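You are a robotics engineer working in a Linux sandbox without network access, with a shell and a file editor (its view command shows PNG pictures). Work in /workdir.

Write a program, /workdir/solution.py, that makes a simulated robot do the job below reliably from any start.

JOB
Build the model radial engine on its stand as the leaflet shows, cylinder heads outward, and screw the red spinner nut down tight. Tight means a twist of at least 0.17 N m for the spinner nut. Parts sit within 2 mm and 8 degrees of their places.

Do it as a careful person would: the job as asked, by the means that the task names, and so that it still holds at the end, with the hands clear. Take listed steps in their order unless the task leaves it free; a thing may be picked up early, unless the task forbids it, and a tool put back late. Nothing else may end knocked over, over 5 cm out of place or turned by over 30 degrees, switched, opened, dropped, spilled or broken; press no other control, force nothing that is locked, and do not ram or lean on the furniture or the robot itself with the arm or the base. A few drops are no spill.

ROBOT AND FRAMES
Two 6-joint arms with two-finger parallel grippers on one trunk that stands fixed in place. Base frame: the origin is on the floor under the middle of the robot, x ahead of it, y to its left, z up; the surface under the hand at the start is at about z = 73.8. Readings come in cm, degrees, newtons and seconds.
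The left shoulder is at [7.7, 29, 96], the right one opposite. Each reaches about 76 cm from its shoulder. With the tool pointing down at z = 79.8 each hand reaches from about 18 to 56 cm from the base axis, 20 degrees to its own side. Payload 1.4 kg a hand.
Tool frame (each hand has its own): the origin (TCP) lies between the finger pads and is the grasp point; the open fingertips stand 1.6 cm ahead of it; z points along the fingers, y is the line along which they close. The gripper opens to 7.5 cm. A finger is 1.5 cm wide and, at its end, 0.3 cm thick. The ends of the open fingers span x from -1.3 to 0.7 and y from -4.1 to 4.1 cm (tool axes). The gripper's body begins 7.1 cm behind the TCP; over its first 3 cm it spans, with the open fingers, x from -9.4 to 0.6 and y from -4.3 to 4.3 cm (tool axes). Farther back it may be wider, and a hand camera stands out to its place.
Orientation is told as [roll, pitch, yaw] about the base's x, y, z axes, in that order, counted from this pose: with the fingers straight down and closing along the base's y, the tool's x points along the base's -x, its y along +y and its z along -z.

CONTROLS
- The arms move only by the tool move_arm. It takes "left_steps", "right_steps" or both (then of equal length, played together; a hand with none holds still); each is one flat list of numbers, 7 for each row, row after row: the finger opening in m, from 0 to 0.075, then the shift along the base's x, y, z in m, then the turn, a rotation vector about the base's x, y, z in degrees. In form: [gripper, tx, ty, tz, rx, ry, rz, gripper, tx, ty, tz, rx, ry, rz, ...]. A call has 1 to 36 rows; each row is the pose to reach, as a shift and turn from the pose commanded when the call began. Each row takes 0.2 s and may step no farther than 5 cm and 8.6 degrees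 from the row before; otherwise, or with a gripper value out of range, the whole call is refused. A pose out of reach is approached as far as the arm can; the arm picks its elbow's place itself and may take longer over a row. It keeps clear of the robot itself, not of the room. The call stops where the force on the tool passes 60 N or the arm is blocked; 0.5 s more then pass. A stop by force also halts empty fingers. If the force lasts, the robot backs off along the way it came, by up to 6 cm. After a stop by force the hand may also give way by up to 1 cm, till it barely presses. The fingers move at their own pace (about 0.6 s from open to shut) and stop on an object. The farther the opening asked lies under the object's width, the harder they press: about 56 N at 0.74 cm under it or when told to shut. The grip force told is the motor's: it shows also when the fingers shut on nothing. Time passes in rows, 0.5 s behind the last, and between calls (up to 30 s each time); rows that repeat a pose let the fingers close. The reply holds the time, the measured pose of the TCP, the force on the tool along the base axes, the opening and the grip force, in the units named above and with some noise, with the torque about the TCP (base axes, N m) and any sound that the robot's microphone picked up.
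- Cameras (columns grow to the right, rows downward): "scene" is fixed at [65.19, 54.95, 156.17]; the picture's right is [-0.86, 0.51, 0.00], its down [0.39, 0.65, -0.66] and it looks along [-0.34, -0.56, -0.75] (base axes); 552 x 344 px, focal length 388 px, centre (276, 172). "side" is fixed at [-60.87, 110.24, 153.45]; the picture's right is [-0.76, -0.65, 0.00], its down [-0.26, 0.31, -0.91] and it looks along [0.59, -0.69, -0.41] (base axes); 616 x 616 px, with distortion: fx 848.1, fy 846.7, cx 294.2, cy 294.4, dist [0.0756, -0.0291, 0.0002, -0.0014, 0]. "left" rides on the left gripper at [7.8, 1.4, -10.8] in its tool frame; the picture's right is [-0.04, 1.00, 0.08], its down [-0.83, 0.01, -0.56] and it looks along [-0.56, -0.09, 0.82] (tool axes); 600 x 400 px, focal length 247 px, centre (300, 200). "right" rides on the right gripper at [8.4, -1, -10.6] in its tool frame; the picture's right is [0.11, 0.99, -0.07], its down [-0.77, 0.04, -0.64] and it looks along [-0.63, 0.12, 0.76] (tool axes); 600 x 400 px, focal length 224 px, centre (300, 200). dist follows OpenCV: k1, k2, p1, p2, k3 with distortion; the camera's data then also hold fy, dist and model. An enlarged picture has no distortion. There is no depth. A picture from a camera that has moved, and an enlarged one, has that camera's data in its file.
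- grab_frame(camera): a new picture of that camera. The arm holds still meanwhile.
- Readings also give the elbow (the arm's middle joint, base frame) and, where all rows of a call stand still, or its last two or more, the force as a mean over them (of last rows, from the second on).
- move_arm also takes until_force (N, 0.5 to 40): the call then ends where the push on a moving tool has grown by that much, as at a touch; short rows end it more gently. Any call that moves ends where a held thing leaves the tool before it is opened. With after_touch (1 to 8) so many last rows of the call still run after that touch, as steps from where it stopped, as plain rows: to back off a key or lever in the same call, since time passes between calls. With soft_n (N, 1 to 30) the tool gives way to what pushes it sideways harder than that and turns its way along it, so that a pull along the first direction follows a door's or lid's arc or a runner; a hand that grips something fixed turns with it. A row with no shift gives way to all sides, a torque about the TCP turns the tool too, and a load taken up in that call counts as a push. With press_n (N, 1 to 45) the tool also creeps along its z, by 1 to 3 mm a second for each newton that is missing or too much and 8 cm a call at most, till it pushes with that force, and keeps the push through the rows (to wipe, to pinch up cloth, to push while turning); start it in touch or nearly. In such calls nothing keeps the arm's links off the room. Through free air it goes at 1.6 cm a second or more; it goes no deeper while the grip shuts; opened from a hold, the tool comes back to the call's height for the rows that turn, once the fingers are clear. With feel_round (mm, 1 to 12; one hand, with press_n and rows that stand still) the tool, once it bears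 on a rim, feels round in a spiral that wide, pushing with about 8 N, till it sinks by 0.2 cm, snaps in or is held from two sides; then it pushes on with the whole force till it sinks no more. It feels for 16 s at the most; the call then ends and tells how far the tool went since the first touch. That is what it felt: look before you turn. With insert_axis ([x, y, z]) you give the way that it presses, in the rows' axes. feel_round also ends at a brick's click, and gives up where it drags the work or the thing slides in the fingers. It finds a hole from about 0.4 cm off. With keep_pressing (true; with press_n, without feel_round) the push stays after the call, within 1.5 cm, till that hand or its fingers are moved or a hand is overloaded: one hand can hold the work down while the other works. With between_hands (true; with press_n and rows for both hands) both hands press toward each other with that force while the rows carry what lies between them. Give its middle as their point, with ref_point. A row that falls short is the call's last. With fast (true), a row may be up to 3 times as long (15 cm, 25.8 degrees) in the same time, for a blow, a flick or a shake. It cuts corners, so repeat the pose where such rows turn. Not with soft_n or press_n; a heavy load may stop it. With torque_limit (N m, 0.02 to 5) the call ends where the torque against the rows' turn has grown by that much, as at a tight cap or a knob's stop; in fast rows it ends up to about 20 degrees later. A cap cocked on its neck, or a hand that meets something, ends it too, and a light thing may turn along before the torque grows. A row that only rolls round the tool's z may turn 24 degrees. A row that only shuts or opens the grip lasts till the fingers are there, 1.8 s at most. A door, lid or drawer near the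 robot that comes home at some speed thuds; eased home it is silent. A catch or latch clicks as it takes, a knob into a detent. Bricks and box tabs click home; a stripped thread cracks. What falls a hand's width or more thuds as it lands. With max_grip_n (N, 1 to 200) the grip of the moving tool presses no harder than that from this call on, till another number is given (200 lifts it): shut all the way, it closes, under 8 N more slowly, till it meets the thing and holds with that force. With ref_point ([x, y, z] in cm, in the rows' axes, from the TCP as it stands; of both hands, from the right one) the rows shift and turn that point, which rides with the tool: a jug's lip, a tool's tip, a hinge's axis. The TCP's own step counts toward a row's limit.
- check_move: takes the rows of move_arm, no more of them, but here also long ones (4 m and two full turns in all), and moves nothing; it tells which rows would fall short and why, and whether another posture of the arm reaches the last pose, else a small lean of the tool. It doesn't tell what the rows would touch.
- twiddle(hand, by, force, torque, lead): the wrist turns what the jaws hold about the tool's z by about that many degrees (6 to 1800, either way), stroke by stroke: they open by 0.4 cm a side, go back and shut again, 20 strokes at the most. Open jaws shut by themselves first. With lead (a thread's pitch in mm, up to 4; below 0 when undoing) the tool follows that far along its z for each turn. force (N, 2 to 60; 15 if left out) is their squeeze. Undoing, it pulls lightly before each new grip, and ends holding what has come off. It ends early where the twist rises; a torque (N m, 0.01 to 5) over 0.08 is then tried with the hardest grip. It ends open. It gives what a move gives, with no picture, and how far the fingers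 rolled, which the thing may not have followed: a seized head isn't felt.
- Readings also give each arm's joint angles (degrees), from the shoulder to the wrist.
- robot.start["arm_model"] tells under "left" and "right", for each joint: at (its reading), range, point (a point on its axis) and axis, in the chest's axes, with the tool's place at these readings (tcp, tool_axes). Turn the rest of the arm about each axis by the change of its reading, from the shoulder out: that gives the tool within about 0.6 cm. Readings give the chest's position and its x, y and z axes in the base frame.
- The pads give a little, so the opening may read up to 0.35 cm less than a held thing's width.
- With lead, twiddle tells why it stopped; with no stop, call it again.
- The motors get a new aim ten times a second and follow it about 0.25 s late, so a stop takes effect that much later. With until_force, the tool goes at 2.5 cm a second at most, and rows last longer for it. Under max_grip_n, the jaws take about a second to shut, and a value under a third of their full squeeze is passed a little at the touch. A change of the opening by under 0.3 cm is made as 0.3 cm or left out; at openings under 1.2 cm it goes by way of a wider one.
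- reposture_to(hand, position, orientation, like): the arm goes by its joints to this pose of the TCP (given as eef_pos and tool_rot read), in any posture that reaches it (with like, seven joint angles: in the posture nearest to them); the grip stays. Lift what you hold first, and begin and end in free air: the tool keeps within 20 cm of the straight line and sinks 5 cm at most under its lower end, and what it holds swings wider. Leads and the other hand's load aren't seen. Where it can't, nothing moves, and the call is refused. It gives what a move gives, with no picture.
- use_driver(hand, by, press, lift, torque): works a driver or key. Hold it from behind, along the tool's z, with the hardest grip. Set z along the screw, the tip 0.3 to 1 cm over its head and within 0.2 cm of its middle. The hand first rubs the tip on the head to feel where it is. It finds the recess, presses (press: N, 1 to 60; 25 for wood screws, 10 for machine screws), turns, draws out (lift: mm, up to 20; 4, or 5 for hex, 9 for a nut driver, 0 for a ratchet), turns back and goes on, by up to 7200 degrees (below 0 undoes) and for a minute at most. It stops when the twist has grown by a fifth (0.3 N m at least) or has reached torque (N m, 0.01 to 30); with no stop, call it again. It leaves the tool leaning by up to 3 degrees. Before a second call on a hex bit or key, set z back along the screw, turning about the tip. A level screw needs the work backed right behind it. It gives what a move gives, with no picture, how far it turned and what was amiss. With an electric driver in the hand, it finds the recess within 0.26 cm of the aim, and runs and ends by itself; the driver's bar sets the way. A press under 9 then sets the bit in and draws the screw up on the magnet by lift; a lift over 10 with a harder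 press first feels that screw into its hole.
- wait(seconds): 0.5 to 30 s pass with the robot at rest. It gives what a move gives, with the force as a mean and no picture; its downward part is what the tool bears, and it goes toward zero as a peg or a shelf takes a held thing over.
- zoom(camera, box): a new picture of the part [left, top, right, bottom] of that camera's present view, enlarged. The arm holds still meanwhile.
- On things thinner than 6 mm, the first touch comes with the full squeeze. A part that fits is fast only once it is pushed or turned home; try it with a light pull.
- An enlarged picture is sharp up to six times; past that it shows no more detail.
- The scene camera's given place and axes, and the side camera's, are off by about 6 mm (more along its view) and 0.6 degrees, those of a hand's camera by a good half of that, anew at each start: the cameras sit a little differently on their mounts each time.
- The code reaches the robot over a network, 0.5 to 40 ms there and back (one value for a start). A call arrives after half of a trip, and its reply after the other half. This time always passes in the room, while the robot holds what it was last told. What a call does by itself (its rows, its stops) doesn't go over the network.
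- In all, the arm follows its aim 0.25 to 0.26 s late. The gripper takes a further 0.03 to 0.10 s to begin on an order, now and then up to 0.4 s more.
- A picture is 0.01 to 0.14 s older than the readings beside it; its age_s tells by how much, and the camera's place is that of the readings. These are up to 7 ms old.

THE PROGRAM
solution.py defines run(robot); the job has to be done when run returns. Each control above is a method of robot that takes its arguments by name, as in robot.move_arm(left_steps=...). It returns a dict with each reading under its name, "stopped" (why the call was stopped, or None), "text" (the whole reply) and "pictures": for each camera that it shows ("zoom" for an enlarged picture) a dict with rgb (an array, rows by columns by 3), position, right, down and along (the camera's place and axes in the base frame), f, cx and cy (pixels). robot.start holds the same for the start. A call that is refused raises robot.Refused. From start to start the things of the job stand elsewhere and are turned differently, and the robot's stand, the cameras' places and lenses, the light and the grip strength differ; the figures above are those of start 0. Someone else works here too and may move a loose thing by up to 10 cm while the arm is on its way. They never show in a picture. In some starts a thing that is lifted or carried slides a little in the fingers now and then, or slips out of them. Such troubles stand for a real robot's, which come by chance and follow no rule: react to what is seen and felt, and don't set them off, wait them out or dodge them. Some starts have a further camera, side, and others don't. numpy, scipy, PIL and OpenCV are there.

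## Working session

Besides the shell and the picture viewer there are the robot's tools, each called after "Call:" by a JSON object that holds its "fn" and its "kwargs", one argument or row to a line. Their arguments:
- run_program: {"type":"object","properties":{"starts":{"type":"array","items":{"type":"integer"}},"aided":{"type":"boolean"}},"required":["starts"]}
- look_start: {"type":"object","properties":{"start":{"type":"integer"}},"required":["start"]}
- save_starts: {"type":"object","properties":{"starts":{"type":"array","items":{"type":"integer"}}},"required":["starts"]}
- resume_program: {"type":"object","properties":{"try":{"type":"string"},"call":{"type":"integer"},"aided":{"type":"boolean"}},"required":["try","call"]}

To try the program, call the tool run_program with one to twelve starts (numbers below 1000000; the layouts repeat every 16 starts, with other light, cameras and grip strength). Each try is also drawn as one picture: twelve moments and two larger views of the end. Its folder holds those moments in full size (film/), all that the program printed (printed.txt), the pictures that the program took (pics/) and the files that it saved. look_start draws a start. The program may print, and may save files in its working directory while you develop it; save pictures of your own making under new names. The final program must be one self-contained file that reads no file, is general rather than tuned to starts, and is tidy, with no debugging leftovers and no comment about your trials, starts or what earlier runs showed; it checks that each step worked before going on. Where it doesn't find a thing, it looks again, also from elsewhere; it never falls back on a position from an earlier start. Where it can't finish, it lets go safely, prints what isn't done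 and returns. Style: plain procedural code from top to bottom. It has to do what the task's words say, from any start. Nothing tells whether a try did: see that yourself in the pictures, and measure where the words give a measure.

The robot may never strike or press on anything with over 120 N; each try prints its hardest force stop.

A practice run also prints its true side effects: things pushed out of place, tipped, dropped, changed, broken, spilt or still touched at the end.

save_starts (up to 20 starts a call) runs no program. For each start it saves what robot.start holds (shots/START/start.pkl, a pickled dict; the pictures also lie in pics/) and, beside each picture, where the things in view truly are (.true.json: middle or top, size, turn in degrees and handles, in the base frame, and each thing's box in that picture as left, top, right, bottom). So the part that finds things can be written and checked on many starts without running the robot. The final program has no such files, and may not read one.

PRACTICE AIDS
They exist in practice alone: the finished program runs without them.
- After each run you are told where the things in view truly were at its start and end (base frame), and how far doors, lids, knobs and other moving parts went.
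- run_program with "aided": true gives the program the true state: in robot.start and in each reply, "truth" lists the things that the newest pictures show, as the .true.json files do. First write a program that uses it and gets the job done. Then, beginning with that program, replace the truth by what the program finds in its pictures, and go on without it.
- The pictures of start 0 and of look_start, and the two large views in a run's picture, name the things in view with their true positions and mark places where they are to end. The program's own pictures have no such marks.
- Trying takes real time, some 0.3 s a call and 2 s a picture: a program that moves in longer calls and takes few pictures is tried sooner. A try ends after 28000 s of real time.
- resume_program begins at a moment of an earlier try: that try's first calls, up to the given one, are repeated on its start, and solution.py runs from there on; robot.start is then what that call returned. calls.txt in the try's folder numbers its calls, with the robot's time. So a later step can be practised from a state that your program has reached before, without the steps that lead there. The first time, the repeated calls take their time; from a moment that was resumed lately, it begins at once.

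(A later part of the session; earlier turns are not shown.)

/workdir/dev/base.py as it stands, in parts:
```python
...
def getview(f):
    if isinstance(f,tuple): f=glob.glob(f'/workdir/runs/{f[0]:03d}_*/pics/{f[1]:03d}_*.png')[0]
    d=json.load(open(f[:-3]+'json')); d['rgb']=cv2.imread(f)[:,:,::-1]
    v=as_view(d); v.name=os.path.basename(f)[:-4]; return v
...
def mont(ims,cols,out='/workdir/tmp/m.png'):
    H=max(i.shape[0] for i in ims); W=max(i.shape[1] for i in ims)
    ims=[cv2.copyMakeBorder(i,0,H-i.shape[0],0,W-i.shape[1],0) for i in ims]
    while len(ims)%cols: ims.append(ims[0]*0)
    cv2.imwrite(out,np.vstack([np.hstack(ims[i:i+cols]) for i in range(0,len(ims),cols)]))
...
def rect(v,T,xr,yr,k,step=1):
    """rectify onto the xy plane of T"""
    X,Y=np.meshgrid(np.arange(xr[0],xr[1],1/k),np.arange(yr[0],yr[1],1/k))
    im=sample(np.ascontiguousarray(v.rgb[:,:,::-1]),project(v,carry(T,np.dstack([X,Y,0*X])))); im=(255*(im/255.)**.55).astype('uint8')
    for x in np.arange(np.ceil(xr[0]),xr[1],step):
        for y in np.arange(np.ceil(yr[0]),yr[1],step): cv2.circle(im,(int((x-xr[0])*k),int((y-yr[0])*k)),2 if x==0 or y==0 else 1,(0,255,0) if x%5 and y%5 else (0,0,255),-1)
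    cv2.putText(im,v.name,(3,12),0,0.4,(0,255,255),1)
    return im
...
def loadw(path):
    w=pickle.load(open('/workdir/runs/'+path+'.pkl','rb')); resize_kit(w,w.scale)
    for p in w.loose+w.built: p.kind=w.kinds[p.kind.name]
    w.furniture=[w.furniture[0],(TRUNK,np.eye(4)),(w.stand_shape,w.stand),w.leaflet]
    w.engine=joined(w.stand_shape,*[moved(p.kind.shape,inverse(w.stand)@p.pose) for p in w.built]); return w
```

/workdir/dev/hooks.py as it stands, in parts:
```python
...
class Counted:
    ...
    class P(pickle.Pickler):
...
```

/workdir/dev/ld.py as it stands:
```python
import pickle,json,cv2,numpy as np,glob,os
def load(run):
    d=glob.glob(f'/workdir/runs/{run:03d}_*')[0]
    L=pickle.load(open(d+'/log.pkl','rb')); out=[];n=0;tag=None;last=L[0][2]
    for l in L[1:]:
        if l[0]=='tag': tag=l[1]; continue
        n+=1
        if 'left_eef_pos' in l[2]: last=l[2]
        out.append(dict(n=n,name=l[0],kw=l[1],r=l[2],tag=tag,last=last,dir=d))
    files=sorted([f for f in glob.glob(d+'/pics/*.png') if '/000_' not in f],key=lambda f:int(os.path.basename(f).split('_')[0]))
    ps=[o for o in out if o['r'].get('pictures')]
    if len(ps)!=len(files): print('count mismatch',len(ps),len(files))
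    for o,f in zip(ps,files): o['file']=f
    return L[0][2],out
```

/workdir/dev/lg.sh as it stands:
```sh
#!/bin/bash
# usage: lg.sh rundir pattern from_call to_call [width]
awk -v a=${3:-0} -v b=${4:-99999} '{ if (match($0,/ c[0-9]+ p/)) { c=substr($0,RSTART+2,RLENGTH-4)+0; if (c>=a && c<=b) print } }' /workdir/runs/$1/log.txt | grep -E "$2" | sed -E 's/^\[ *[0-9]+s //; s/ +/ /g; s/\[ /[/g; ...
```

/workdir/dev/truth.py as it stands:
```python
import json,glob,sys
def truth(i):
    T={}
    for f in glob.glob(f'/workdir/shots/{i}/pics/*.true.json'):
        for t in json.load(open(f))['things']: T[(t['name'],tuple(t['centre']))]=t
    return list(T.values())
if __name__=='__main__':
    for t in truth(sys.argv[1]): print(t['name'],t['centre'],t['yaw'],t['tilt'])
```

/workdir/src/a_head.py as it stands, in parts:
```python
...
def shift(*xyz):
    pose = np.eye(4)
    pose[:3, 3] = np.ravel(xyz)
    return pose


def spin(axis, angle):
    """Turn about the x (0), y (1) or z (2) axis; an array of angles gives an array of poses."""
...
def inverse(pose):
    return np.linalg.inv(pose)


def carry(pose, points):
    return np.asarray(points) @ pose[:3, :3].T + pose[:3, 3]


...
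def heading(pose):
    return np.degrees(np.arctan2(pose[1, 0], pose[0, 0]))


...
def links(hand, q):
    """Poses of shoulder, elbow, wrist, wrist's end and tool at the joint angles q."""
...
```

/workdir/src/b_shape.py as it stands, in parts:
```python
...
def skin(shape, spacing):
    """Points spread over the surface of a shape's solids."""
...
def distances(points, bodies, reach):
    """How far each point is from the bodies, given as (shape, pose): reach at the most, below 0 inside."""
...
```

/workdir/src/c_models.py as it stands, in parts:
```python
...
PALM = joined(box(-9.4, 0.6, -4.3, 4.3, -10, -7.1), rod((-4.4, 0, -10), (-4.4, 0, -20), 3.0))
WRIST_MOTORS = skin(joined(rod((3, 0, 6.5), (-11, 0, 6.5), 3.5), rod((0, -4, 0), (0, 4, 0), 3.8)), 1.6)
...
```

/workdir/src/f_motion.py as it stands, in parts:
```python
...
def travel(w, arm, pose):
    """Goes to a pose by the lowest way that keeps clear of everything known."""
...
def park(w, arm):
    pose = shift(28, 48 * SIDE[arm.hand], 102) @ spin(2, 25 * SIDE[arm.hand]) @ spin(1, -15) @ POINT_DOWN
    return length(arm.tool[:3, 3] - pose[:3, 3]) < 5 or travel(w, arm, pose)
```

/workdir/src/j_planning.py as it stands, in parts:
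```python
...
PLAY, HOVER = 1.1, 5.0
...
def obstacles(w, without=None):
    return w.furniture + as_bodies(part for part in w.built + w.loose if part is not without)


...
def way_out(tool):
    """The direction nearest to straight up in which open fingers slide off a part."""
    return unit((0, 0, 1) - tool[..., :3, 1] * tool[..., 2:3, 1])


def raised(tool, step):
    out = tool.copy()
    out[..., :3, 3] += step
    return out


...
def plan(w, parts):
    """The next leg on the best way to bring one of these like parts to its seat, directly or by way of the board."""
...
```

```bash
cd /workdir && grep -nE '^ *(13[6-9]|14[0-9])\b' runs/022_start11/calls.txt | cut -c1-200; sh dev/lg.sh 022_start11 '.' 93 150 170 | grep -v 'stops so far'
```

```text
136:136 141.0 s zoom
137:137 141.1 s zoom
138:138 143.8 s move_arm
139:139 143.8 s zoom
140:140 143.9 s zoom
141:141 146.2 s move_arm
142:142 146.9 s move_arm
143:143 146.9 s zoom
144:144 147.0 s zoom
145:145 148.0 s reposture_to
146:146 153.8 s move_arm
147:147 156.4 s move_arm
148:148 156.4 s zoom
149:149 156.4 s zoom
c93 p64] engine 0.81 1249 [-0.01 0.11 0.08 -0.15 -0.13 0.28]
c93 p64] RELEASED 0.83
c93 p64] sits? crankshaft [-0.01 -0.01 -0.12 1.09 3.61 -1.43] along 0.04 across 0.11 dist 18.08
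c93 p64] ==== checkpoint 93 built 1
c93 p64] plan cylinder 18 [('r', 2.4, 39), ('r', 3.0, 39)]
c96 p65] lying cylinder 0.76 0.78 [-0.2 0.07 0.28 -0.4 -0.5 0.01] lean 0.64 z 0.28
c98 p65] at [0.05 -0.01 0.09 -0.03 0.08 0.05]
c99 p65] shut 2.71 2.67 [0.06 0.09 0.08 -0.04 0.08 -0.05]
c101 p66] held [0.72 0.72 0.72 0.6] 2444 [0.02 -0.04 -0.05 0.28 -1.07 1.64] gap 2.71
c103 p67] held [0.7] 2428 [0.04 0. -0.03 -0.16 0.2 0.22] gap 2.71
c104 p68] engine 0.85 881 [-0.2 -0.01 -0.13 -0.05 0.13 -0.23]
c106 p69] held [0.67] 2201 [-0.02 -0.01 0.02 -0.14 1.78 -0.19] gap 2.71
c107 p70] engine 0.85 1243 [-0.17 -0.02 -0.24 -0.16 0.07 -0.2]
c107 p70] rel [-0.07 0.03 1.16 0.7 1.46 0.87]
c108 p70] down 0 [0.11 0.16 0.58 0.15 -0.32 -0.09] [0.0, -0.9, 2.3]
c109 p71] held [0.58 0.53 0.49 0.48] 1813 [-0.2 0.07 0.33 -4.03 4.19 3.87] gap 2.52
c110 p72] engine 0.83 1345 [-0.2 -0.01 -0.24 -0.18 0.07 -0.3]
c110 p72] sits? cylinder [0.51 0.15 0.45 6.88 1.44 0.8] along 0.28 across 0.63 dist 15.6
c112 p73] held [0.59] 1902 [0.02 0.03 0.01 -0.73 0.27 0.59] gap 2.52
c113 p74] engine 0.81 1452 [-0.21 -0.02 -0.12 -0.2 0.11 -0.44]
c113 p74] rel [0.08 -0.31 0.63 0.86 -0.19 -0.64]
c114 p74] down 1 [0.24 -0.27 -0.04 -0.24 -0.99 -0.7] [-3.7, -3.3, 1.9]
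c115 p75] held [0.62] 1005 [0.11 -0.02 0. 0.14 -3.67 -0.76] gap 2.52
c116 p76] engine 0.79 1615 [-0.24 0. -0.17 -0.21 0.2 -0.36]
c116 p76] sits? cylinder [0.19 -0.26 -0.05 -2.16 -4.21 -1.52] along 0.25 across 0.21 dist 15.55
c118 p77] held [0.59] 2271 [0.08 0.17 -0.19 -3.83 3.08 1.73] gap 2.52
c119 p78] engine 0.83 1258 [-0.15 -0.16 -0.18 -0.18 0.14 -0.16]
c119 p78] rel [0.03 0.05 1.45 4.52 0.65 1.17]
c120 p78] down 2 [0.06 0.06 -0.05 -0.26 -0.57 -0.44] [6.7, 4.0, 4.8]
c121 p79] held [0.63] 1487 [-0.01 0.16 -0.26 -4.26 -0.63 0.99] gap 2.52
c122 p80] engine 0.77 1542 [-0.19 0.03 -0.18 -0.1 0.25 -0.29]
c122 p80] sits? cylinder [0.01 0.04 0.21 2.93 -3.28 1.13] along -0.07 across 0.2 dist 15.13
c124 p81] held [0.61] 2277 [0.03 0. -0.01 0.08 -0.21 0.28] gap 2.52
c125 p82] engine 0.81 1397 [0.2 0.24 0.01 -0.21 0.04 0.14]
c125 p82] rel [-0.64 -0.74 1.04 0.31 -1.2 -1.35]
c126 p82] down 3 [-0.67 -0.85 0.06 -0.11 -0.79 -1.01] [-0.7, -1.6, 1.8]
c127 p83] held [0.6] 1823 [0.08 0.03 -0.13 -0.59 1.15 0.3] gap 2.52
c128 p84] engine 0.79 1546 [0.2 0.25 -0.14 -0.15 0.21 -0.08]
c128 p84] sits? cylinder [-0.79 -0.76 0.29 0.89 -0.24 -0.47] along -0.6 across 0.97 dist 14.96
c130 p85] held [0.56] 1985 [-0.05 -0.01 0.02 0.1 1.08 -0.31] gap 2.52
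c131 p86] engine 0.78 1582 [0.19 0.26 0.14 -0.2 -0.1 0.05]
c131 p86] rel [-0.81 -0.94 0.15 0.23 0.83 -0.11]
c132 p86] down 4 [-0.19 -0.18 0.67 0.16 -1.68 -0.34] [1.2, -0.4, 3.3]
c133 p87] held [0.57] 1702 [0.06 -0.01 -0.12 -0.33 1.26 -0.33] gap 2.52
c134 p88] engine 0.78 1469 [0.27 0.28 0.09 -0.19 -0.01 -0.12]
c134 p88] sits? cylinder [-0.39 -0.14 0.78 0.69 -0.76 0.53] along -0.55 across 0.69 dist 14.86
c136 p89] held [0.58] 2048 [-0.07 -0.02 0.17 1.03 -2.06 0.03] gap 2.52
c137 p90] engine 0.78 1442 [0.21 0.25 0.07 -0.2 0.15 -0.03]
c137 p90] rel [-0.47 -0.48 1.1 -1.62 -2. -1.3]
c138 p90] down 5 [-0.02 -0.22 -0.26 0.9 -1.45 -0.5] [-2.3, -1.2, 4.2]
c139 p91] held [0.57] 1232 [-0.05 -0.01 0.03 0.53 0.81 -0.12] gap 2.52
c140 p92] engine 0.78 1536 [0.18 0.07 -0.18 -0.31 0.3 -0.4]
c140 p92] sits? cylinder [0.07 -0.04 0.01 0.92 -0.63 -0.16] along 0.07 across 0.04 dist 15.09
c142 p92] KEY right hand out of reach, approached as far as the arm can row 1 (row 1: the arm is stretched; short by 1.4 cm and 1.0 degrees)
c142 p92] STOPPED None [('right hand out of reach, approached as far as the arm can', 'row 1 (row 1: the arm is stretched; short by 1.4 cm and 1.0 degrees)')]
c144 p94] engine 0.77 1561 [0.15 0.13 -0.16 -0.38 0.31 -0.4]
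c144 p94] RELEASED 0.52
c144 p94] ==== checkpoint 144 built 1
c144 p94] LOOK AGAIN
c146 p94] KEY the right forearm leant on something, up to 25 N 
c147 p94] KEY the right forearm leant on something, up to 9 N 
```

```bash
cd /workdir && cat > tmp/tr.py <<'E'
exec(open('/workdir/dev/base.py').read())
def follow(w,arm,path,pace=3):
    bodies=obstacles(w); n=len(skin(PALM,1.4))
    for q in np.vstack([arm.q,path])[::2]:
        sh,el,wr,en,tool=links(arm.hand,q)
        seg=np.linspace(el[:3,3],wr[:3,3],12); seg2=np.linspace(wr[:3,3],en[:3,3],6)
        d=lambda P:min((round(float(distances(P,[b],15).min()),1),i) for i,b in enumerate(bodies))
        print(q.round(0),tool[:3,3].round(1),'wr',wr[:3,3].round(0),'en',en[:3,3].round(0),'fore',d(seg),'w',d(seg2),'mot',d(carry(wr,WRIST_MOTORS)),'palm',d(carry(tool,arm.skin[:n])),'cam',d(carry(tool,arm.skin[n:])))
    return True
np.set_printoptions(linewidth=250)
w=loadw('022_start11/w144'); arm=w.arms['right']; arm.aim=arm.tool; park(w,arm)
print()
w=loadw('022_start5/w377'); leg=plan(w,[p for p in w.loose if p.kind.name=='cylinder']); leg.arm.opening=leg.grasp.opening
travel(w,leg.arm,raised(leg.take,HOVER*way_out(leg.take)))
E
python3 tmp/tr.py | sed -E 's/ +/ /g; s/\. / /g; s/\.\]/]/g'
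```

```text
[ 30 84 15 49 113 53] [62.9 -0.5 79.3] wr [ 52 -3 101] en [56 -1 95] fore (13.5, 1) w (7.1, 4) mot (4.5, 4) palm (0.9, 4) cam (1.8, 4)
[ 30 84 15 49 113 53] [62.9 -0.5 79.3] wr [ 52 -3 101] en [56 -1 95] fore (13.5, 1) w (7.1, 4) mot (4.5, 4) palm (0.9, 4) cam (1.8, 4)
[ 29 82 16 49 112 52] [63.3 -2 80 ] wr [ 53 -4 102] en [56 -2 96] fore (13.8, 1) w (8.6, 4) mot (5.9, 4) palm (2.0, 4) cam (2.4, 2)
[ 27 80 18 50 112 51] [63.7 -3.5 80.7] wr [ 53 -6 103] en [57 -4 96] fore (14.0, 1) w (10.1, 4) mot (7.3, 4) palm (3.0, 4) cam (2.9, 2)
[ 26 79 20 50 111 49] [63.9 -5 81.4] wr [ 54 -7 104] en [57 -5 97] fore (14.2, 1) w (11.7, 4) mot (8.8, 4) palm (4.2, 4) cam (3.7, 2)
[ 25 77 21 51 110 48] [64.2 -6.5 82.1] wr [ 54 -8 104] en [58 -6 98] fore (14.3, 1) w (13.3, 4) mot (10.2, 4) palm (5.6, 4) cam (4.4, 4)
[ 23 75 23 51 110 47] [64.3 -8 82.8] wr [ 54 -9 105] en [58 -8 99] fore (14.4, 1) w (14.8, 4) mot (11.7, 4) palm (7.0, 4) cam (5.2, 4)
[ 22 74 25 52 109 45] [64.4 -9.5 83.5] wr [ 55 -11 106] en [ 58 -9 100] fore (14.5, 1) w (15.0, 0) mot (13.2, 4) palm (8.4, 4) cam (6.0, 4)
[ 20 72 26 52 109 44] [ 64.5 -11 84.2] wr [ 55 -12 107] en [ 58 -11 100] fore (14.5, 1) w (15.0, 0) mot (14.7, 4) palm (9.7, 11) cam (6.9, 4)
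[ 19 70 28 53 108 42] [ 64.4 -12.5 84.9] wr [ 55 -13 107] en [ 59 -12 101] fore (14.5, 1) w (15.0, 0) mot (15.0, 0) palm (10.4, 11) cam (7.9, 4)
[ 18 68 30 53 108 41] [ 64.4 -14 85.6] wr [ 55 -14 108] en [ 59 -13 102] fore (14.4, 1) w (15.0, 0) mot (15.0, 0) palm (12.6, 4) cam (8.6, 4)
[ 16 67 31 53 107 40] [ 64.2 -15.5 86.2] wr [ 55 -16 109] en [ 59 -15 103] fore (14.3, 1) w (15.0, 0) mot (15.0, 0) palm (13.8, 4) cam (9.4, 4)
[ 15 65 33 54 107 38] [ 64 -17 86.9] wr [ 55 -17 110] en [ 59 -16 103] fore (14.2, 1) w (15.0, 0) mot (15.0, 0) palm (15.0, 0) cam (13.0, 2)
[ 13 63 34 54 106 37] [ 63.8 -18.5 87.6] wr [ 55 -18 111] en [ 59 -18 104] fore (14.6, 1) w (15.0, 0) mot (15.0, 0) palm (15.0, 0) cam (13.8, 2)
[ 12 62 36 55 106 36] [ 63.5 -19.9 88.2] wr [ 55 -20 111] en [ 59 -19 105] fore (15.0, 0) w (15.0, 0) mot (15.0, 0) palm (15.0, 0) cam (14.7, 2)
[ 11 60 38 55 105 34] [ 63.1 -21.4 88.9] wr [ 55 -21 112] en [ 58 -20 105] fore (15.0, 0) w (15.0, 0) mot (15.0, 0) palm (15.0, 0) cam (15.0, 0)
[ 9 58 39 56 105 33] [ 62.7 -22.8 89.5] wr [ 55 -22 113] en [ 58 -22 106] fore (15.0, 0) w (15.0, 0) mot (15.0, 0) palm (15.0, 0) cam (15.0, 0)
[ 8 56 41 56 104 32] [ 62.2 -24.2 90.2] wr [ 55 -23 113] en [ 58 -23 107] fore (15.0, 0) w (15.0, 0) mot (15.0, 0) palm (15.0, 0) cam (15.0, 0)
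[ 6 55 43 56 104 30] [ 61.7 -25.6 90.8] wr [ 54 -25 114] en [ 58 -24 107] fore (15.0, 0) w (15.0, 0) mot (15.0, 0) palm (15.0, 0) cam (15.0, 0)
[ 5 53 44 57 103 29] [ 61.1 -27 91.4] wr [ 54 -26 115] en [ 57 -26 108] fore (15.0, 0) w (15.0, 0) mot (15.0, 0) palm (15.0, 0) cam (15.0, 0)
[ 3 51 46 57 103 28] [ 60.5 -28.3 92 ] wr [ 54 -27 115] en [ 57 -27 109] fore (15.0, 0) w (15.0, 0) mot (15.0, 0) palm (15.0, 0) cam (15.0, 0)
[ 2 50 47 58 102 26] [ 59.8 -29.6 92.6] wr [ 53 -28 116] en [ 56 -28 109] fore (15.0, 0) w (15.0, 0) mot (15.0, 0) palm (15.0, 0) cam (15.0, 0)
[ 1 48 49 58 101 25] [ 59.1 -30.9 93.1] wr [ 53 -29 117] en [ 56 -29 110] fore (15.0, 0) w (15.0, 0) mot (15.0, 0) palm (15.0, 0) cam (15.0, 0)
[ -1 46 51 59 101 23] [ 58.3 -32.1 93.7] wr [ 52 -31 117] en [ 55 -31 111] fore (15.0, 0) w (15.0, 0) mot (15.0, 0) palm (15.0, 0) cam (15.0, 0)
[ -2 44 52 59 100 22] [ 57.5 -33.3 94.3] wr [ 52 -32 118] en [ 55 -32 111] fore (15.0, 0) w (15.0, 0) mot (15.0, 0) palm (15.0, 0) cam (15.0, 0)
[ -4 43 54 60 100 21] [ 56.7 -34.4 94.8] wr [ 51 -33 118] en [ 54 -33 112] fore (15.0, 0) w (15.0, 0) mot (15.0, 0) palm (15.0, 0) cam (15.0, 0)
[-5 41 56 60 99 19] [ 55.8 -35.6 95.3] wr [ 50 -34 119] en [ 53 -34 112] fore (15.0, 0) w (15.0, 0) mot (15.0, 0) palm (15.0, 0) cam (15.0, 0)
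[-6 39 57 60 99 18] [ 54.9 -36.6 95.8] wr [ 49 -35 120] en [ 52 -35 113] fore (15.0, 0) w (15.0, 0) mot (15.0, 0) palm (15.0, 0) cam (15.0, 0)
[-8 38 59 61 98 17] [ 53.9 -37.7 96.3] wr [ 49 -36 120] en [ 52 -36 113] fore (15.0, 0) w (15.0, 0) mot (15.0, 0) palm (15.0, 0) cam (15.0, 0)
[-9 36 61 61 98 15] [ 52.9 -38.6 96.7] wr [ 48 -37 121] en [ 51 -37 114] fore (15.0, 0) w (15.0, 0) mot (15.0, 0) palm (15.0, 0) cam (15.0, 0)
[-11 34 62 62 97 14] [ 51.9 -39.6 97.2] wr [ 47 -38 121] en [ 50 -38 114] fore (15.0, 0) w (15.0, 0) mot (15.0, 0) palm (15.0, 0) cam (15.0, 0)
[-12 32 64 62 97 13] [ 50.8 -40.5 97.6] wr [ 46 -39 122] en [ 49 -39 115] fore (15.0, 0) w (15.0, 0) mot (15.0, 0) palm (15.0, 0) cam (15.0, 0)
[-13 31 65 63 96 11] [ 49.7 -41.3 98 ] wr [ 45 -39 122] en [ 48 -40 115] fore (15.0, 0) w (15.0, 0) mot (15.0, 0) palm (15.0, 0) cam (15.0, 0)
[-15 29 67 63 96 10] [ 48.6 -42.1 98.4] wr [ 45 -40 122] en [ 47 -41 116] fore (15.0, 0) w (15.0, 0) mot (15.0, 0) palm (15.0, 0) cam (15.0, 0)
[-16 27 69 63 95 9] [ 47.5 -42.9 98.8] wr [ 44 -41 123] en [ 46 -42 116] fore (15.0, 0) w (15.0, 0) mot (15.0, 0) palm (15.0, 0) cam (15.0, 0)
[-18 26 70 64 95 7] [ 46.4 -43.6 99.2] wr [ 43 -42 123] en [ 45 -42 116] fore (15.0, 0) w (15.0, 0) mot (15.0, 0) palm (15.0, 0) cam (15.0, 0)
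[-19 24 72 64 94 6] [ 45.2 -44.2 99.5] wr [ 42 -42 124] en [ 44 -43 117] fore (15.0, 0) w (15.0, 0) mot (15.0, 0) palm (15.0, 0) cam (14.2, 1)
[-20 22 74 65 93 4] [ 44 -44.8 99.8] wr [ 41 -43 124] en [ 43 -44 117] fore (15.0, 0) w (15.0, 0) mot (15.0, 0) palm (15.0, 0) cam (13.7, 1)
[-22 21 75 65 93 3] [ 42.8 -45.4 100.1] wr [ 40 -43 124] en [ 42 -44 117] fore (15.0, 0) w (15.0, 0) mot (15.0, 0) palm (15.0, 0) cam (13.5, 1)
[-23 19 77 66 92 2] [ 41.6 -45.9 100.4] wr [ 39 -44 125] en [ 41 -45 118] fore (15.0, 0) w (15.0, 0) mot (15.0, 0) palm (15.0, 0) cam (13.3, 1)
[-25 17 78 66 92 0] [ 40.4 -46.3 100.6] wr [ 38 -44 125] en [ 40 -45 118] fore (15.0, 0) w (15.0, 0) mot (15.0, 0) palm (15.0, 0) cam (13.5, 1)
[-26 15 80 67 91 -1] [ 39.2 -46.7 100.9] wr [ 37 -45 125] en [ 39 -46 118] fore (15.0, 0) w (15.0, 0) mot (15.0, 0) palm (15.0, 0) cam (13.8, 1)
[-27 14 82 67 91 -2] [ 38 -47.1 101.1] wr [ 35 -45 125] en [ 37 -46 118] fore (15.0, 0) w (15.0, 0) mot (15.0, 0) palm (15.0, 0) cam (14.1, 1)
[-29 12 83 67 90 -4] [ 36.8 -47.4 101.3] wr [ 34 -46 126] en [ 36 -47 118] fore (15.0, 0) w (15.0, 0) mot (15.0, 0) palm (15.0, 0) cam (14.4, 1)
[-30 10 85 68 90 -5] [ 35.6 -47.6 101.5] wr [ 33 -46 126] en [ 35 -47 119] fore (15.0, 0) w (15.0, 0) mot (15.0, 0) palm (14.9, 1) cam (12.0, 1)
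[-32 9 87 68 89 -6] [ 34.4 -47.8 101.6] wr [ 32 -46 126] en [ 34 -47 119] fore (15.0, 0) w (15.0, 0) mot (15.0, 0) palm (15.0, 0) cam (11.2, 1)
[-33 7 88 69 89 -8] [ 33.2 -47.9 101.7] wr [ 31 -46 126] en [ 33 -48 119] fore (15.0, 0) w (15.0, 0) mot (15.0, 0) palm (15.0, 0) cam (10.3, 1)
[-34 5 90 69 88 -9] [ 32 -48 101.8] wr [ 30 -47 126] en [ 32 -48 119] fore (15.0, 0) w (15.0, 0) mot (15.0, 0) palm (15.0, 0) cam (9.4, 1)
[-36 3 91 70 88 -10] [ 30.9 -48.1 101.9] wr [ 29 -47 126] en [ 31 -48 119] fore (15.0, 0) w (15.0, 0) mot (15.0, 0) palm (15.0, 0) cam (9.3, 1)
[-37 2 93 70 87 -12] [ 29.7 -48.1 102 ] wr [ 28 -47 126] en [ 30 -48 119] fore (15.0, 0) w (15.0, 0) mot (15.0, 0) palm (15.0, 0) cam (8.9, 1)
[-39 -0 95 71 87 -13] [ 28.6 -48 102 ] wr [ 27 -47 126] en [ 28 -48 119] fore (15.0, 0) w (15.0, 0) mot (15.0, 0) palm (15.0, 0) cam (8.6, 1)
[-39 -1 96 71 86 -14] [ 28 -48 102] wr [ 27 -47 126] en [ 28 -48 119] fore (15.0, 0) w (15.0, 0) mot (15.0, 0) palm (15.0, 0) cam (8.5, 1)

plan cylinder 86 [('r', 1.9, 39), ('r', 8.8, 39)]
[ 43 38 107 -13 88 18] [43.2 6.9 81.5] wr [ 33 -5 101] en [37 -1 96] fore (12.7, 1) w (15.0, 0) mot (11.0, 1) palm (6.7, 21) cam (6.4, 7)
[ 43 33 111 -13 88 18] [42.1 5.9 82.6] wr [ 32 -6 102] en [36 -2 97] fore (12.8, 1) w (15.0, 0) mot (9.9, 1) palm (7.8, 21) cam (6.6, 7)
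[ 42 29 114 -12 88 18] [41.1 4.8 83.7] wr [ 31 -7 103] en [35 -3 98] fore (12.4, 1) w (14.4, 1) mot (9.1, 1) palm (10.1, 2) cam (7.5, 7)
[ 41 29 114 -12 87 17] [41.7 3.9 83.7] wr [ 32 -8 103] en [36 -4 98] fore (12.5, 1) w (14.9, 1) mot (9.5, 1) palm (10.0, 2) cam (6.7, 7)
[ 38 29 114 -10 86 15] [43 2 83.5] wr [ 33 -9 103] en [37 -5 98] fore (13.3, 1) w (15.0, 0) mot (10.6, 1) palm (9.0, 7) cam (6.3, 7)
[ 35 29 114 -9 85 13] [44.2 0.1 83.3] wr [ 34 -10 103] en [38 -7 98] fore (14.1, 1) w (15.0, 0) mot (11.7, 1) palm (8.0, 7) cam (5.6, 10)
[ 33 29 114 -8 84 11] [45.2 -1.9 83.2] wr [ 35 -11 103] en [39 -9 98] fore (14.2, 1) w (15.0, 0) mot (12.7, 1) palm (7.3, 7) cam (5.2, 10)
[ 30 29 114 -7 83 9] [46.2 -3.9 83.1] wr [ 36 -13 103] en [ 40 -10 98] fore (14.3, 1) w (15.0, 0) mot (13.6, 1) palm (6.8, 4) cam (5.0, 10)
[ 27 29 114 -6 82 7] [47.1 -5.9 82.9] wr [ 37 -14 103] en [ 41 -12 98] fore (15.0, 0) w (15.0, 0) mot (13.8, 4) palm (6.1, 4) cam (4.8, 10)
[ 24 29 113 -4 82 5] [47.8 -8 82.8] wr [ 37 -16 103] en [ 42 -14 98] fore (15.0, 0) w (15.0, 0) mot (13.2, 4) palm (6.2, 4) cam (5.0, 10)
[ 22 29 113 -3 81 3] [ 48.5 -10.1 82.7] wr [ 38 -17 104] en [ 43 -16 98] fore (15.0, 0) w (15.0, 0) mot (13.0, 4) palm (6.7, 4) cam (4.8, 10)
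[ 19 29 113 -2 80 1] [ 49.1 -12.2 82.6] wr [ 39 -19 104] en [ 43 -17 98] fore (15.0, 0) w (15.0, 0) mot (13.2, 4) palm (7.0, 4) cam (5.9, 10)
[ 16 29 113 -1 79 -1] [ 49.5 -14.3 82.5] wr [ 39 -21 104] en [ 44 -19 98] fore (15.0, 0) w (15.0, 0) mot (13.8, 4) palm (7.3, 4) cam (7.2, 10)
[ 13 29 113 0 78 -3] [ 49.9 -16.3 82.5] wr [ 40 -22 104] en [ 44 -21 98] fore (15.0, 0) w (15.0, 0) mot (15.0, 0) palm (7.6, 4) cam (8.4, 10)
[ 10 29 113 2 77 -5] [ 50.2 -18.4 82.4] wr [ 40 -24 104] en [ 45 -23 98] fore (15.0, 0) w (15.0, 0) mot (15.0, 0) palm (8.4, 4) cam (8.7, 10)
[ 8 28 112 3 76 -7] [ 50.3 -20.5 82.4] wr [ 40 -25 104] en [ 45 -25 98] fore (15.0, 0) w (15.0, 0) mot (15.0, 0) palm (9.5, 4) cam (8.9, 14)
[ 5 28 112 4 75 -9] [ 50.4 -22.6 82.3] wr [ 41 -27 104] en [ 45 -27 98] fore (15.0, 0) w (15.0, 0) mot (15.0, 0) palm (10.7, 2) cam (8.9, 14)
[ 2 28 112 5 74 -11] [ 50.4 -24.7 82.3] wr [ 41 -29 104] en [ 45 -29 98] fore (15.0, 0) w (15.0, 0) mot (15.0, 0) palm (11.0, 2) cam (9.0, 14)
[ -1 28 112 6 73 -13] [ 50.3 -26.7 82.2] wr [ 41 -30 104] en [ 45 -31 98] fore (15.0, 0) w (15.0, 0) mot (15.0, 0) palm (11.2, 2) cam (9.1, 14)
[ -4 28 112 8 72 -15] [ 50.1 -28.7 82.2] wr [ 41 -32 104] en [ 45 -32 98] fore (15.0, 0) w (15.0, 0) mot (15.0, 0) palm (11.2, 2) cam (9.2, 14)
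[ -6 28 112 9 71 -17] [ 49.8 -30.7 82.2] wr [ 41 -34 104] en [ 44 -34 98] fore (15.0, 0) w (15.0, 0) mot (15.0, 0) palm (12.1, 14) cam (9.3, 14)
[ -9 28 111 10 70 -19] [ 49.4 -32.6 82.2] wr [ 40 -36 105] en [ 44 -36 98] fore (15.0, 0) w (15.0, 0) mot (15.0, 0) palm (12.1, 14) cam (9.3, 14)
[-12 28 111 11 69 -21] [ 48.9 -34.6 82.2] wr [ 40 -37 105] en [ 44 -38 98] fore (15.0, 0) w (15.0, 0) mot (15.0, 0) palm (12.3, 18) cam (9.4, 14)
[-15 28 111 12 68 -23] [ 48.4 -36.4 82.2] wr [ 40 -39 105] en [ 43 -40 98] fore (15.0, 0) w (15.0, 0) mot (15.0, 0) palm (12.4, 18) cam (9.5, 14)
[-18 28 111 14 67 -25] [ 47.8 -38.3 82.3] wr [ 39 -41 105] en [ 43 -42 98] fore (15.0, 0) w (15.0, 0) mot (15.0, 0) palm (12.4, 18) cam (9.6, 14)
[-20 28 111 15 66 -27] [ 47.1 -40.1 82.3] wr [ 39 -42 105] en [ 42 -43 98] fore (15.0, 0) w (15.0, 0) mot (15.0, 0) palm (12.4, 18) cam (9.8, 18)
[-23 28 111 16 65 -29] [ 46.4 -41.8 82.3] wr [ 38 -44 105] en [ 41 -45 98] fore (15.0, 0) w (15.0, 0) mot (15.0, 0) palm (12.5, 18) cam (9.8, 18)
[-26 28 110 17 64 -31] [ 45.5 -43.5 82.4] wr [ 38 -45 105] en [ 40 -47 98] fore (15.0, 0) w (15.0, 0) mot (15.0, 0) palm (12.5, 18) cam (9.9, 18)
[-29 28 110 18 63 -33] [ 44.6 -45.1 82.4] wr [ 37 -47 105] en [ 39 -48 99] fore (15.0, 0) w (15.0, 0) mot (14.6, 1) palm (12.6, 18) cam (10.0, 18)
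[-32 27 110 19 62 -35] [ 43.7 -46.7 82.5] wr [ 36 -48 105] en [ 38 -50 99] fore (15.0, 0) w (15.0, 0) mot (13.7, 1) palm (11.7, 20) cam (9.6, 20)
[-34 27 110 21 61 -37] [ 42.7 -48.3 82.6] wr [ 35 -50 105] en [ 37 -51 99] fore (15.0, 0) w (15.0, 0) mot (12.7, 1) palm (11.0, 20) cam (8.6, 20)
[-37 27 110 22 61 -39] [ 41.6 -49.7 82.7] wr [ 34 -51 106] en [ 36 -53 99] fore (14.8, 1) w (15.0, 0) mot (11.9, 1) palm (10.9, 20) cam (7.9, 20)
[-40 27 110 23 60 -41] [ 40.5 -51.1 82.7] wr [ 33 -53 106] en [ 35 -54 99] fore (14.6, 1) w (15.0, 0) mot (11.1, 1) palm (10.9, 20) cam (7.1, 20)
[-43 27 110 24 59 -43] [ 39.4 -52.5 82.8] wr [ 32 -54 106] en [ 34 -56 99] fore (13.7, 1) w (15.0, 0) mot (10.2, 1) palm (10.8, 20) cam (6.5, 20)
[-45 27 109 25 58 -45] [ 38.2 -53.8 82.9] wr [ 31 -55 106] en [ 32 -57 99] fore (13.8, 1) w (15.0, 0) mot (10.1, 1) palm (11.0, 20) cam (6.2, 20)
[-48 27 109 27 57 -47] [ 36.9 -55 83.1] wr [ 29 -56 106] en [ 31 -58 99] fore (15.0, 0) w (15.0, 0) mot (10.1, 1) palm (10.5, 1) cam (6.6, 20)
[-51 27 109 28 56 -49] [ 35.6 -56.2 83.2] wr [ 28 -57 106] en [ 29 -59 99] fore (15.0, 0) w (15.0, 0) mot (10.0, 1) palm (10.7, 1) cam (7.5, 20)
[-54 27 109 29 55 -51] [ 34.3 -57.2 83.3] wr [ 27 -59 106] en [ 28 -60 99] fore (15.0, 0) w (15.0, 0) mot (10.1, 1) palm (10.6, 1) cam (8.6, 20)
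[-57 27 109 30 54 -53] [ 33 -58.3 83.4] wr [ 25 -60 106] en [ 26 -61 99] fore (15.0, 0) w (15.0, 0) mot (10.4, 1) palm (9.6, 1) cam (9.3, 20)
[-59 27 109 31 53 -55] [ 31.6 -59.3 83.6] wr [ 24 -60 106] en [ 25 -62 99] fore (15.0, 0) w (15.0, 0) mot (10.9, 1) palm (10.0, 1) cam (9.4, 20)
[-62 27 108 33 52 -57] [ 30.2 -60.2 83.7] wr [ 23 -61 107] en [ 23 -63 99] fore (15.0, 0) w (15.0, 0) mot (11.0, 1) palm (9.6, 20) cam (9.6, 20)
[-62 28 110 30 52 -57] [ 30.2 -60.2 82.2] wr [ 23 -61 105] en [ 23 -63 98] fore (15.0, 0) w (15.0, 0) mot (10.7, 1) palm (8.3, 20) cam (9.1, 20)
[-62 30 111 27 52 -57] [ 30.2 -60.2 80.7] wr [ 23 -61 104] en [ 23 -63 96] fore (14.4, 1) w (15.0, 0) mot (10.2, 1) palm (6.9, 20) cam (8.7, 20)
```

```bash
cd /workdir && ls shots/5/pics shots/11/pics; ls shots; cat dev/mont.py; python3 dev/mont.py tmp/m.png 3 0.9 $(ls shots/5/pics/000_scene.png shots/11/pics/000_scene.png shots/6/pics/000_scene.png shots/{5,11,6}/pics/000_right.png shots/{5,11,6}/pics/000_side.png 2>/dev/null)
```

```text
shots/11/pics:
000_left.json
000_left.png
000_left.true.json
000_right.json
000_right.png
000_right.true.json
000_scene.json
000_scene.png
000_scene.true.json
000_side.json
000_side.png
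000_side.true.json

shots/5/pics:
000_left.json
000_left.png
000_left.true.json
000_right.json
000_right.png
000_right.true.json
000_scene.json
000_scene.png
000_scene.true.json
000_side.json
000_side.png
000_side.true.json
0
1
10
11
12
13
14
15
16
2
26
3
31
4
5
6
7
8
9
#!/usr/bin/env python3
# usage: mont.py out cols scale [rot] files...
import sys,cv2,numpy as np,os
out,cols,sc=sys.argv[1],int(sys.argv[2]),float(sys.argv[3]); fs=sys.argv[4:]
rot=fs[0]=='rot'
if rot: fs=fs[1:]
ims=[]
for f in fs:
    im=cv2.imread(f)
    if rot: im=im[::-1,::-1].copy()
    im=cv2.resize(im,(int(600*sc),int(400*sc)),interpolation=cv2.INTER_AREA if sc<1 else cv2.INTER_CUBIC)
    if f[-3:]!="jpg": cv2.putText(im,os.path.basename(f)[:-4],(3,12),0,0.4,(0,255,255),1)
    ims.append(im)
while len(ims)%cols: ims.append(ims[0]*0)
cv2.imwrite(out,np.vstack([np.hstack(ims[i:i+cols]) for i in range(0,len(ims),cols)]))
```

View /workdir/tmp/m.png

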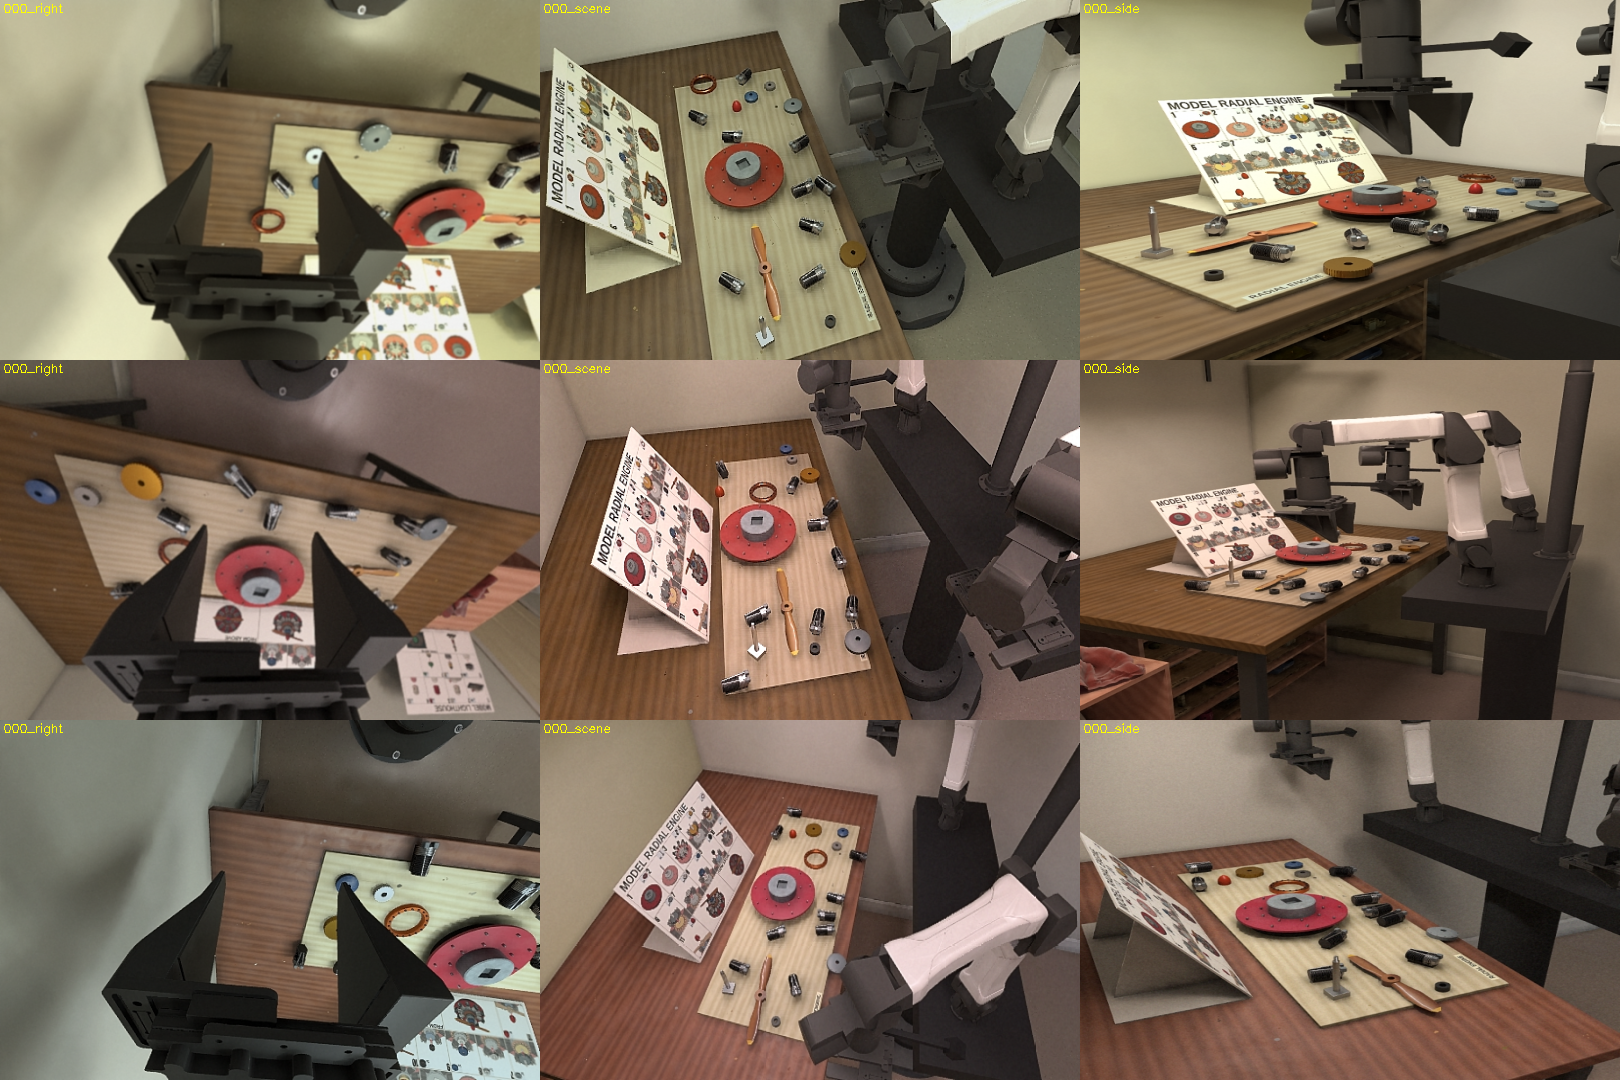

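```bash
cd /workdir && cat > tmp/wall.py <<'E'
exec(open('/workdir/dev/base.py').read())
print({t['name'] for t in truth(5)})
ims=[]
for i in list(range(16)):
    T=truth(i)
    b=[t for t in T if 'board' in t['name'] or 'tray' in t['name'] or 'mat' in t['name']]
    s=[t for t in T if 'stand' in t['name']][0]
    if i==0: print(b,s)
    if not b: print(i,'no board'); continue
    b=b[0]; P=shift(b['centre'])@spin(2,(b['yaw']+45)%90-45)
    loc=np.array([carry(inverse(P),t['centre']) for t in T if t is not b and t is not s and 'leaf' not in t['name']])
    print(i,b['centre'],b['size'],b['yaw'],'stand',carry(inverse(P),s['centre'])[:2].round(1),'parts x',loc[:,0].min().round(1),loc[:,0].max().round(1),'y',loc[:,1].min().round(1),loc[:,1].max().round(1))
    v=getview(f'/workdir/shots/{i}/pics/000_scene.png'); v.name=str(i)
    ims.append(rect(v,P@shift(0,0,-.4),(-40,40),(-80,-20),4,10))
mont(ims,4)
E
python3 tmp/wall.py
```

```text
{'engine stand', 'gear cover', 'nose case', 'model crankshaft', 'large brass gear', 'ignition ring', 'finned cylinder', 'small steel gear'}
[] {'name': 'engine stand', 'centre': [47.3, -0.6, 77.5], 'size': [18.3, 18.3, 5.7], 'yaw': -83.0, 'tilt': 0, 'foot_top_z': [74.7, 80.3], 'box': [188, 162, 295, 248]}
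0 no board
1 no board
2 no board
3 no board
4 no board
5 no board
6 no board
7 no board
8 no board
9 no board
10 no board
11 no board
12 no board
13 no board
14 no board
15 no boardTraceback (most recent call last):
  File "/workdir/tmp/wall.py", line 15, in <module>
    mont(ims,4)
    ~~~~^^^^^^^
  File "<string>", line 25, in mont
ValueError: max() iterable argument is empty
```

```bash
cd /workdir && ls data; cat > tmp/wall.py <<'E'
exec(open('/workdir/dev/base.py').read())
ims=[]
for i in list(range(16)):
    fs=glob.glob(f'/workdir/runs/0*_start{i}/w7[0-9].pkl')+glob.glob(f'/workdir/runs/0*_start{i}/w1[0-9][0-9].pkl')
    if not fs: print(i,'none'); continue
    w=pickle.load(open(fs[0],'rb'))
    T=truth(i); P=w.board
    s=[t for t in T if 'stand' in t['name']][0]
    P=shift(*s['centre'][:2],s['foot_top_z'][0])@spin(2,heading(P))
    loc=np.array([carry(inverse(P),t['centre']) for t in T if t is not s])
    print(i,P[:3,3],round(heading(P),1),np.round(w.edges,1),'parts x',loc[:,0].min().round(1),loc[:,0].max().round(1),'y',loc[:,1].min().round(1),loc[:,1].max().round(1),'leaf',carry(inverse(w.board),w.leaflet[1][:3,3]).round(1)[:2],round(heading(w.leaflet[1]),1))
    v=getview(f'/workdir/shots/{i}/pics/000_scene.png'); v.name=str(i)
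    ims.append(rect(v,P@shift(0,0,-.85),(-40,40),(-90,-30),4,10))
mont(ims,5)
E
python3 tmp/wall.py
```

```text
s0.pkl
s1.pkl
s10.pkl
s11.pkl
s14.pkl
s3.pkl
s4.pkl
s5.pkl
s9.pkl
w0.pkl
w1.pkl
w10.pkl
w11.pkl
w14.pkl
w3.pkl
w4.pkl
w5.pkl
w9.pkl
0 [47.3 -0.6 74.7] 7.0 [-19.4  12.2 -41.8  38. ] parts x -20.2 11.5 y -43.6 35.9 leaf [16.8  0.6] 9.6
1 [ 41.8 -10.1  75.1] -5.0 [-16.8  13.  -36.4  38.2] parts x -18.6 10.9 y -34.6 33.7 leaf [18.   2.1] -7.7
2 [42.1 -8.2 74.6] -14.6 [-16.8  14.  -39.   38.2] parts x -16.4 11.7 y -36.0 37.4 leaf [18.5  5.8] -15.9
3 [ 46.5 -21.2  75.3] -15.8 [-17.2  13.  -33.   43.2] parts x -17.9 11.7 y -30.3 39.7 leaf [17.8  4.8] -7.7
4 [44.9  2.7 74. ] 8.6 [-18.8  11.6 -38.   38.4] parts x -20.7 5.2 y -40.8 30.8 leaf [18.1 -2.7] 0.6
5 [ 56.4 -10.2  73.9] -4.6 [-19.6  10.2 -35.   39.8] parts x -21.1 8.5 y -39.0 38.3 leaf [12.3  6.4] -5.8
6 [56.4 -0.1 74.8] -3.4 [-19.2  12.  -38.4  39.8] parts x -21.1 10.2 y -38.1 31.8 leaf [15.9  5.5] -4.5
7 [40.9 -5.  74.7] 2.2 [-17.   13.4 -37.   39. ] parts x -18.0 13.0 y -33.9 31.4 leaf [17.6 -4.1] -2.0
8 [47.2 -5.2 73.9] 12.2 [-18.   13.6 -36.6  42.6] parts x -17.1 11.2 y -29.5 42.3 leaf [19.2  9.3] 12.5
9 [ 51.4 -20.6  74.1] -6.2 [-18.8  12.  -37.2  40.2] parts x -20.4 11.0 y -35.3 36.4 leaf [18.1  1.4] -0.7
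10 [48.7 -2.1 75. ] -7.0 [-16.   14.4 -37.   39. ] parts x -20.6 11.3 y -39.2 32.8 leaf [16.1 -3. ] -8.1
11 [56.6  2.4 74.3] -0.2 [-18.2  13.6 -38.4  41.8] parts x -17.8 8.0 y -37.0 36.6 leaf [18.  -4.4] 2.2
12 [47.1  0.8 75.8] 0.6 [-15.   15.4 -37.8  38.2] parts x -16.7 10.7 y -39.5 32.7 leaf [19.5  5.8] -1.1
13 [ 49.1 -10.7  75.2] -1.8 [-23.4  14.4 -41.4  37.8] parts x -22.2 3.3 y -40.3 35.6 leaf [  8.9 -20.3] -2.0
14 [39.4 -3.7 75.5] -6.2 [-18.6  11.8 -38.   38.6] parts x -19.6 11.0 y -41.0 33.0 leaf [17.5 -0.9] -15.1
15 [52.5  1.8 74.5] 5.8 [-15.6  15.8 -39.6  39. ] parts x -14.3 11.8 y -42.5 40.7 leaf [20.9  4.9] -2.2
```

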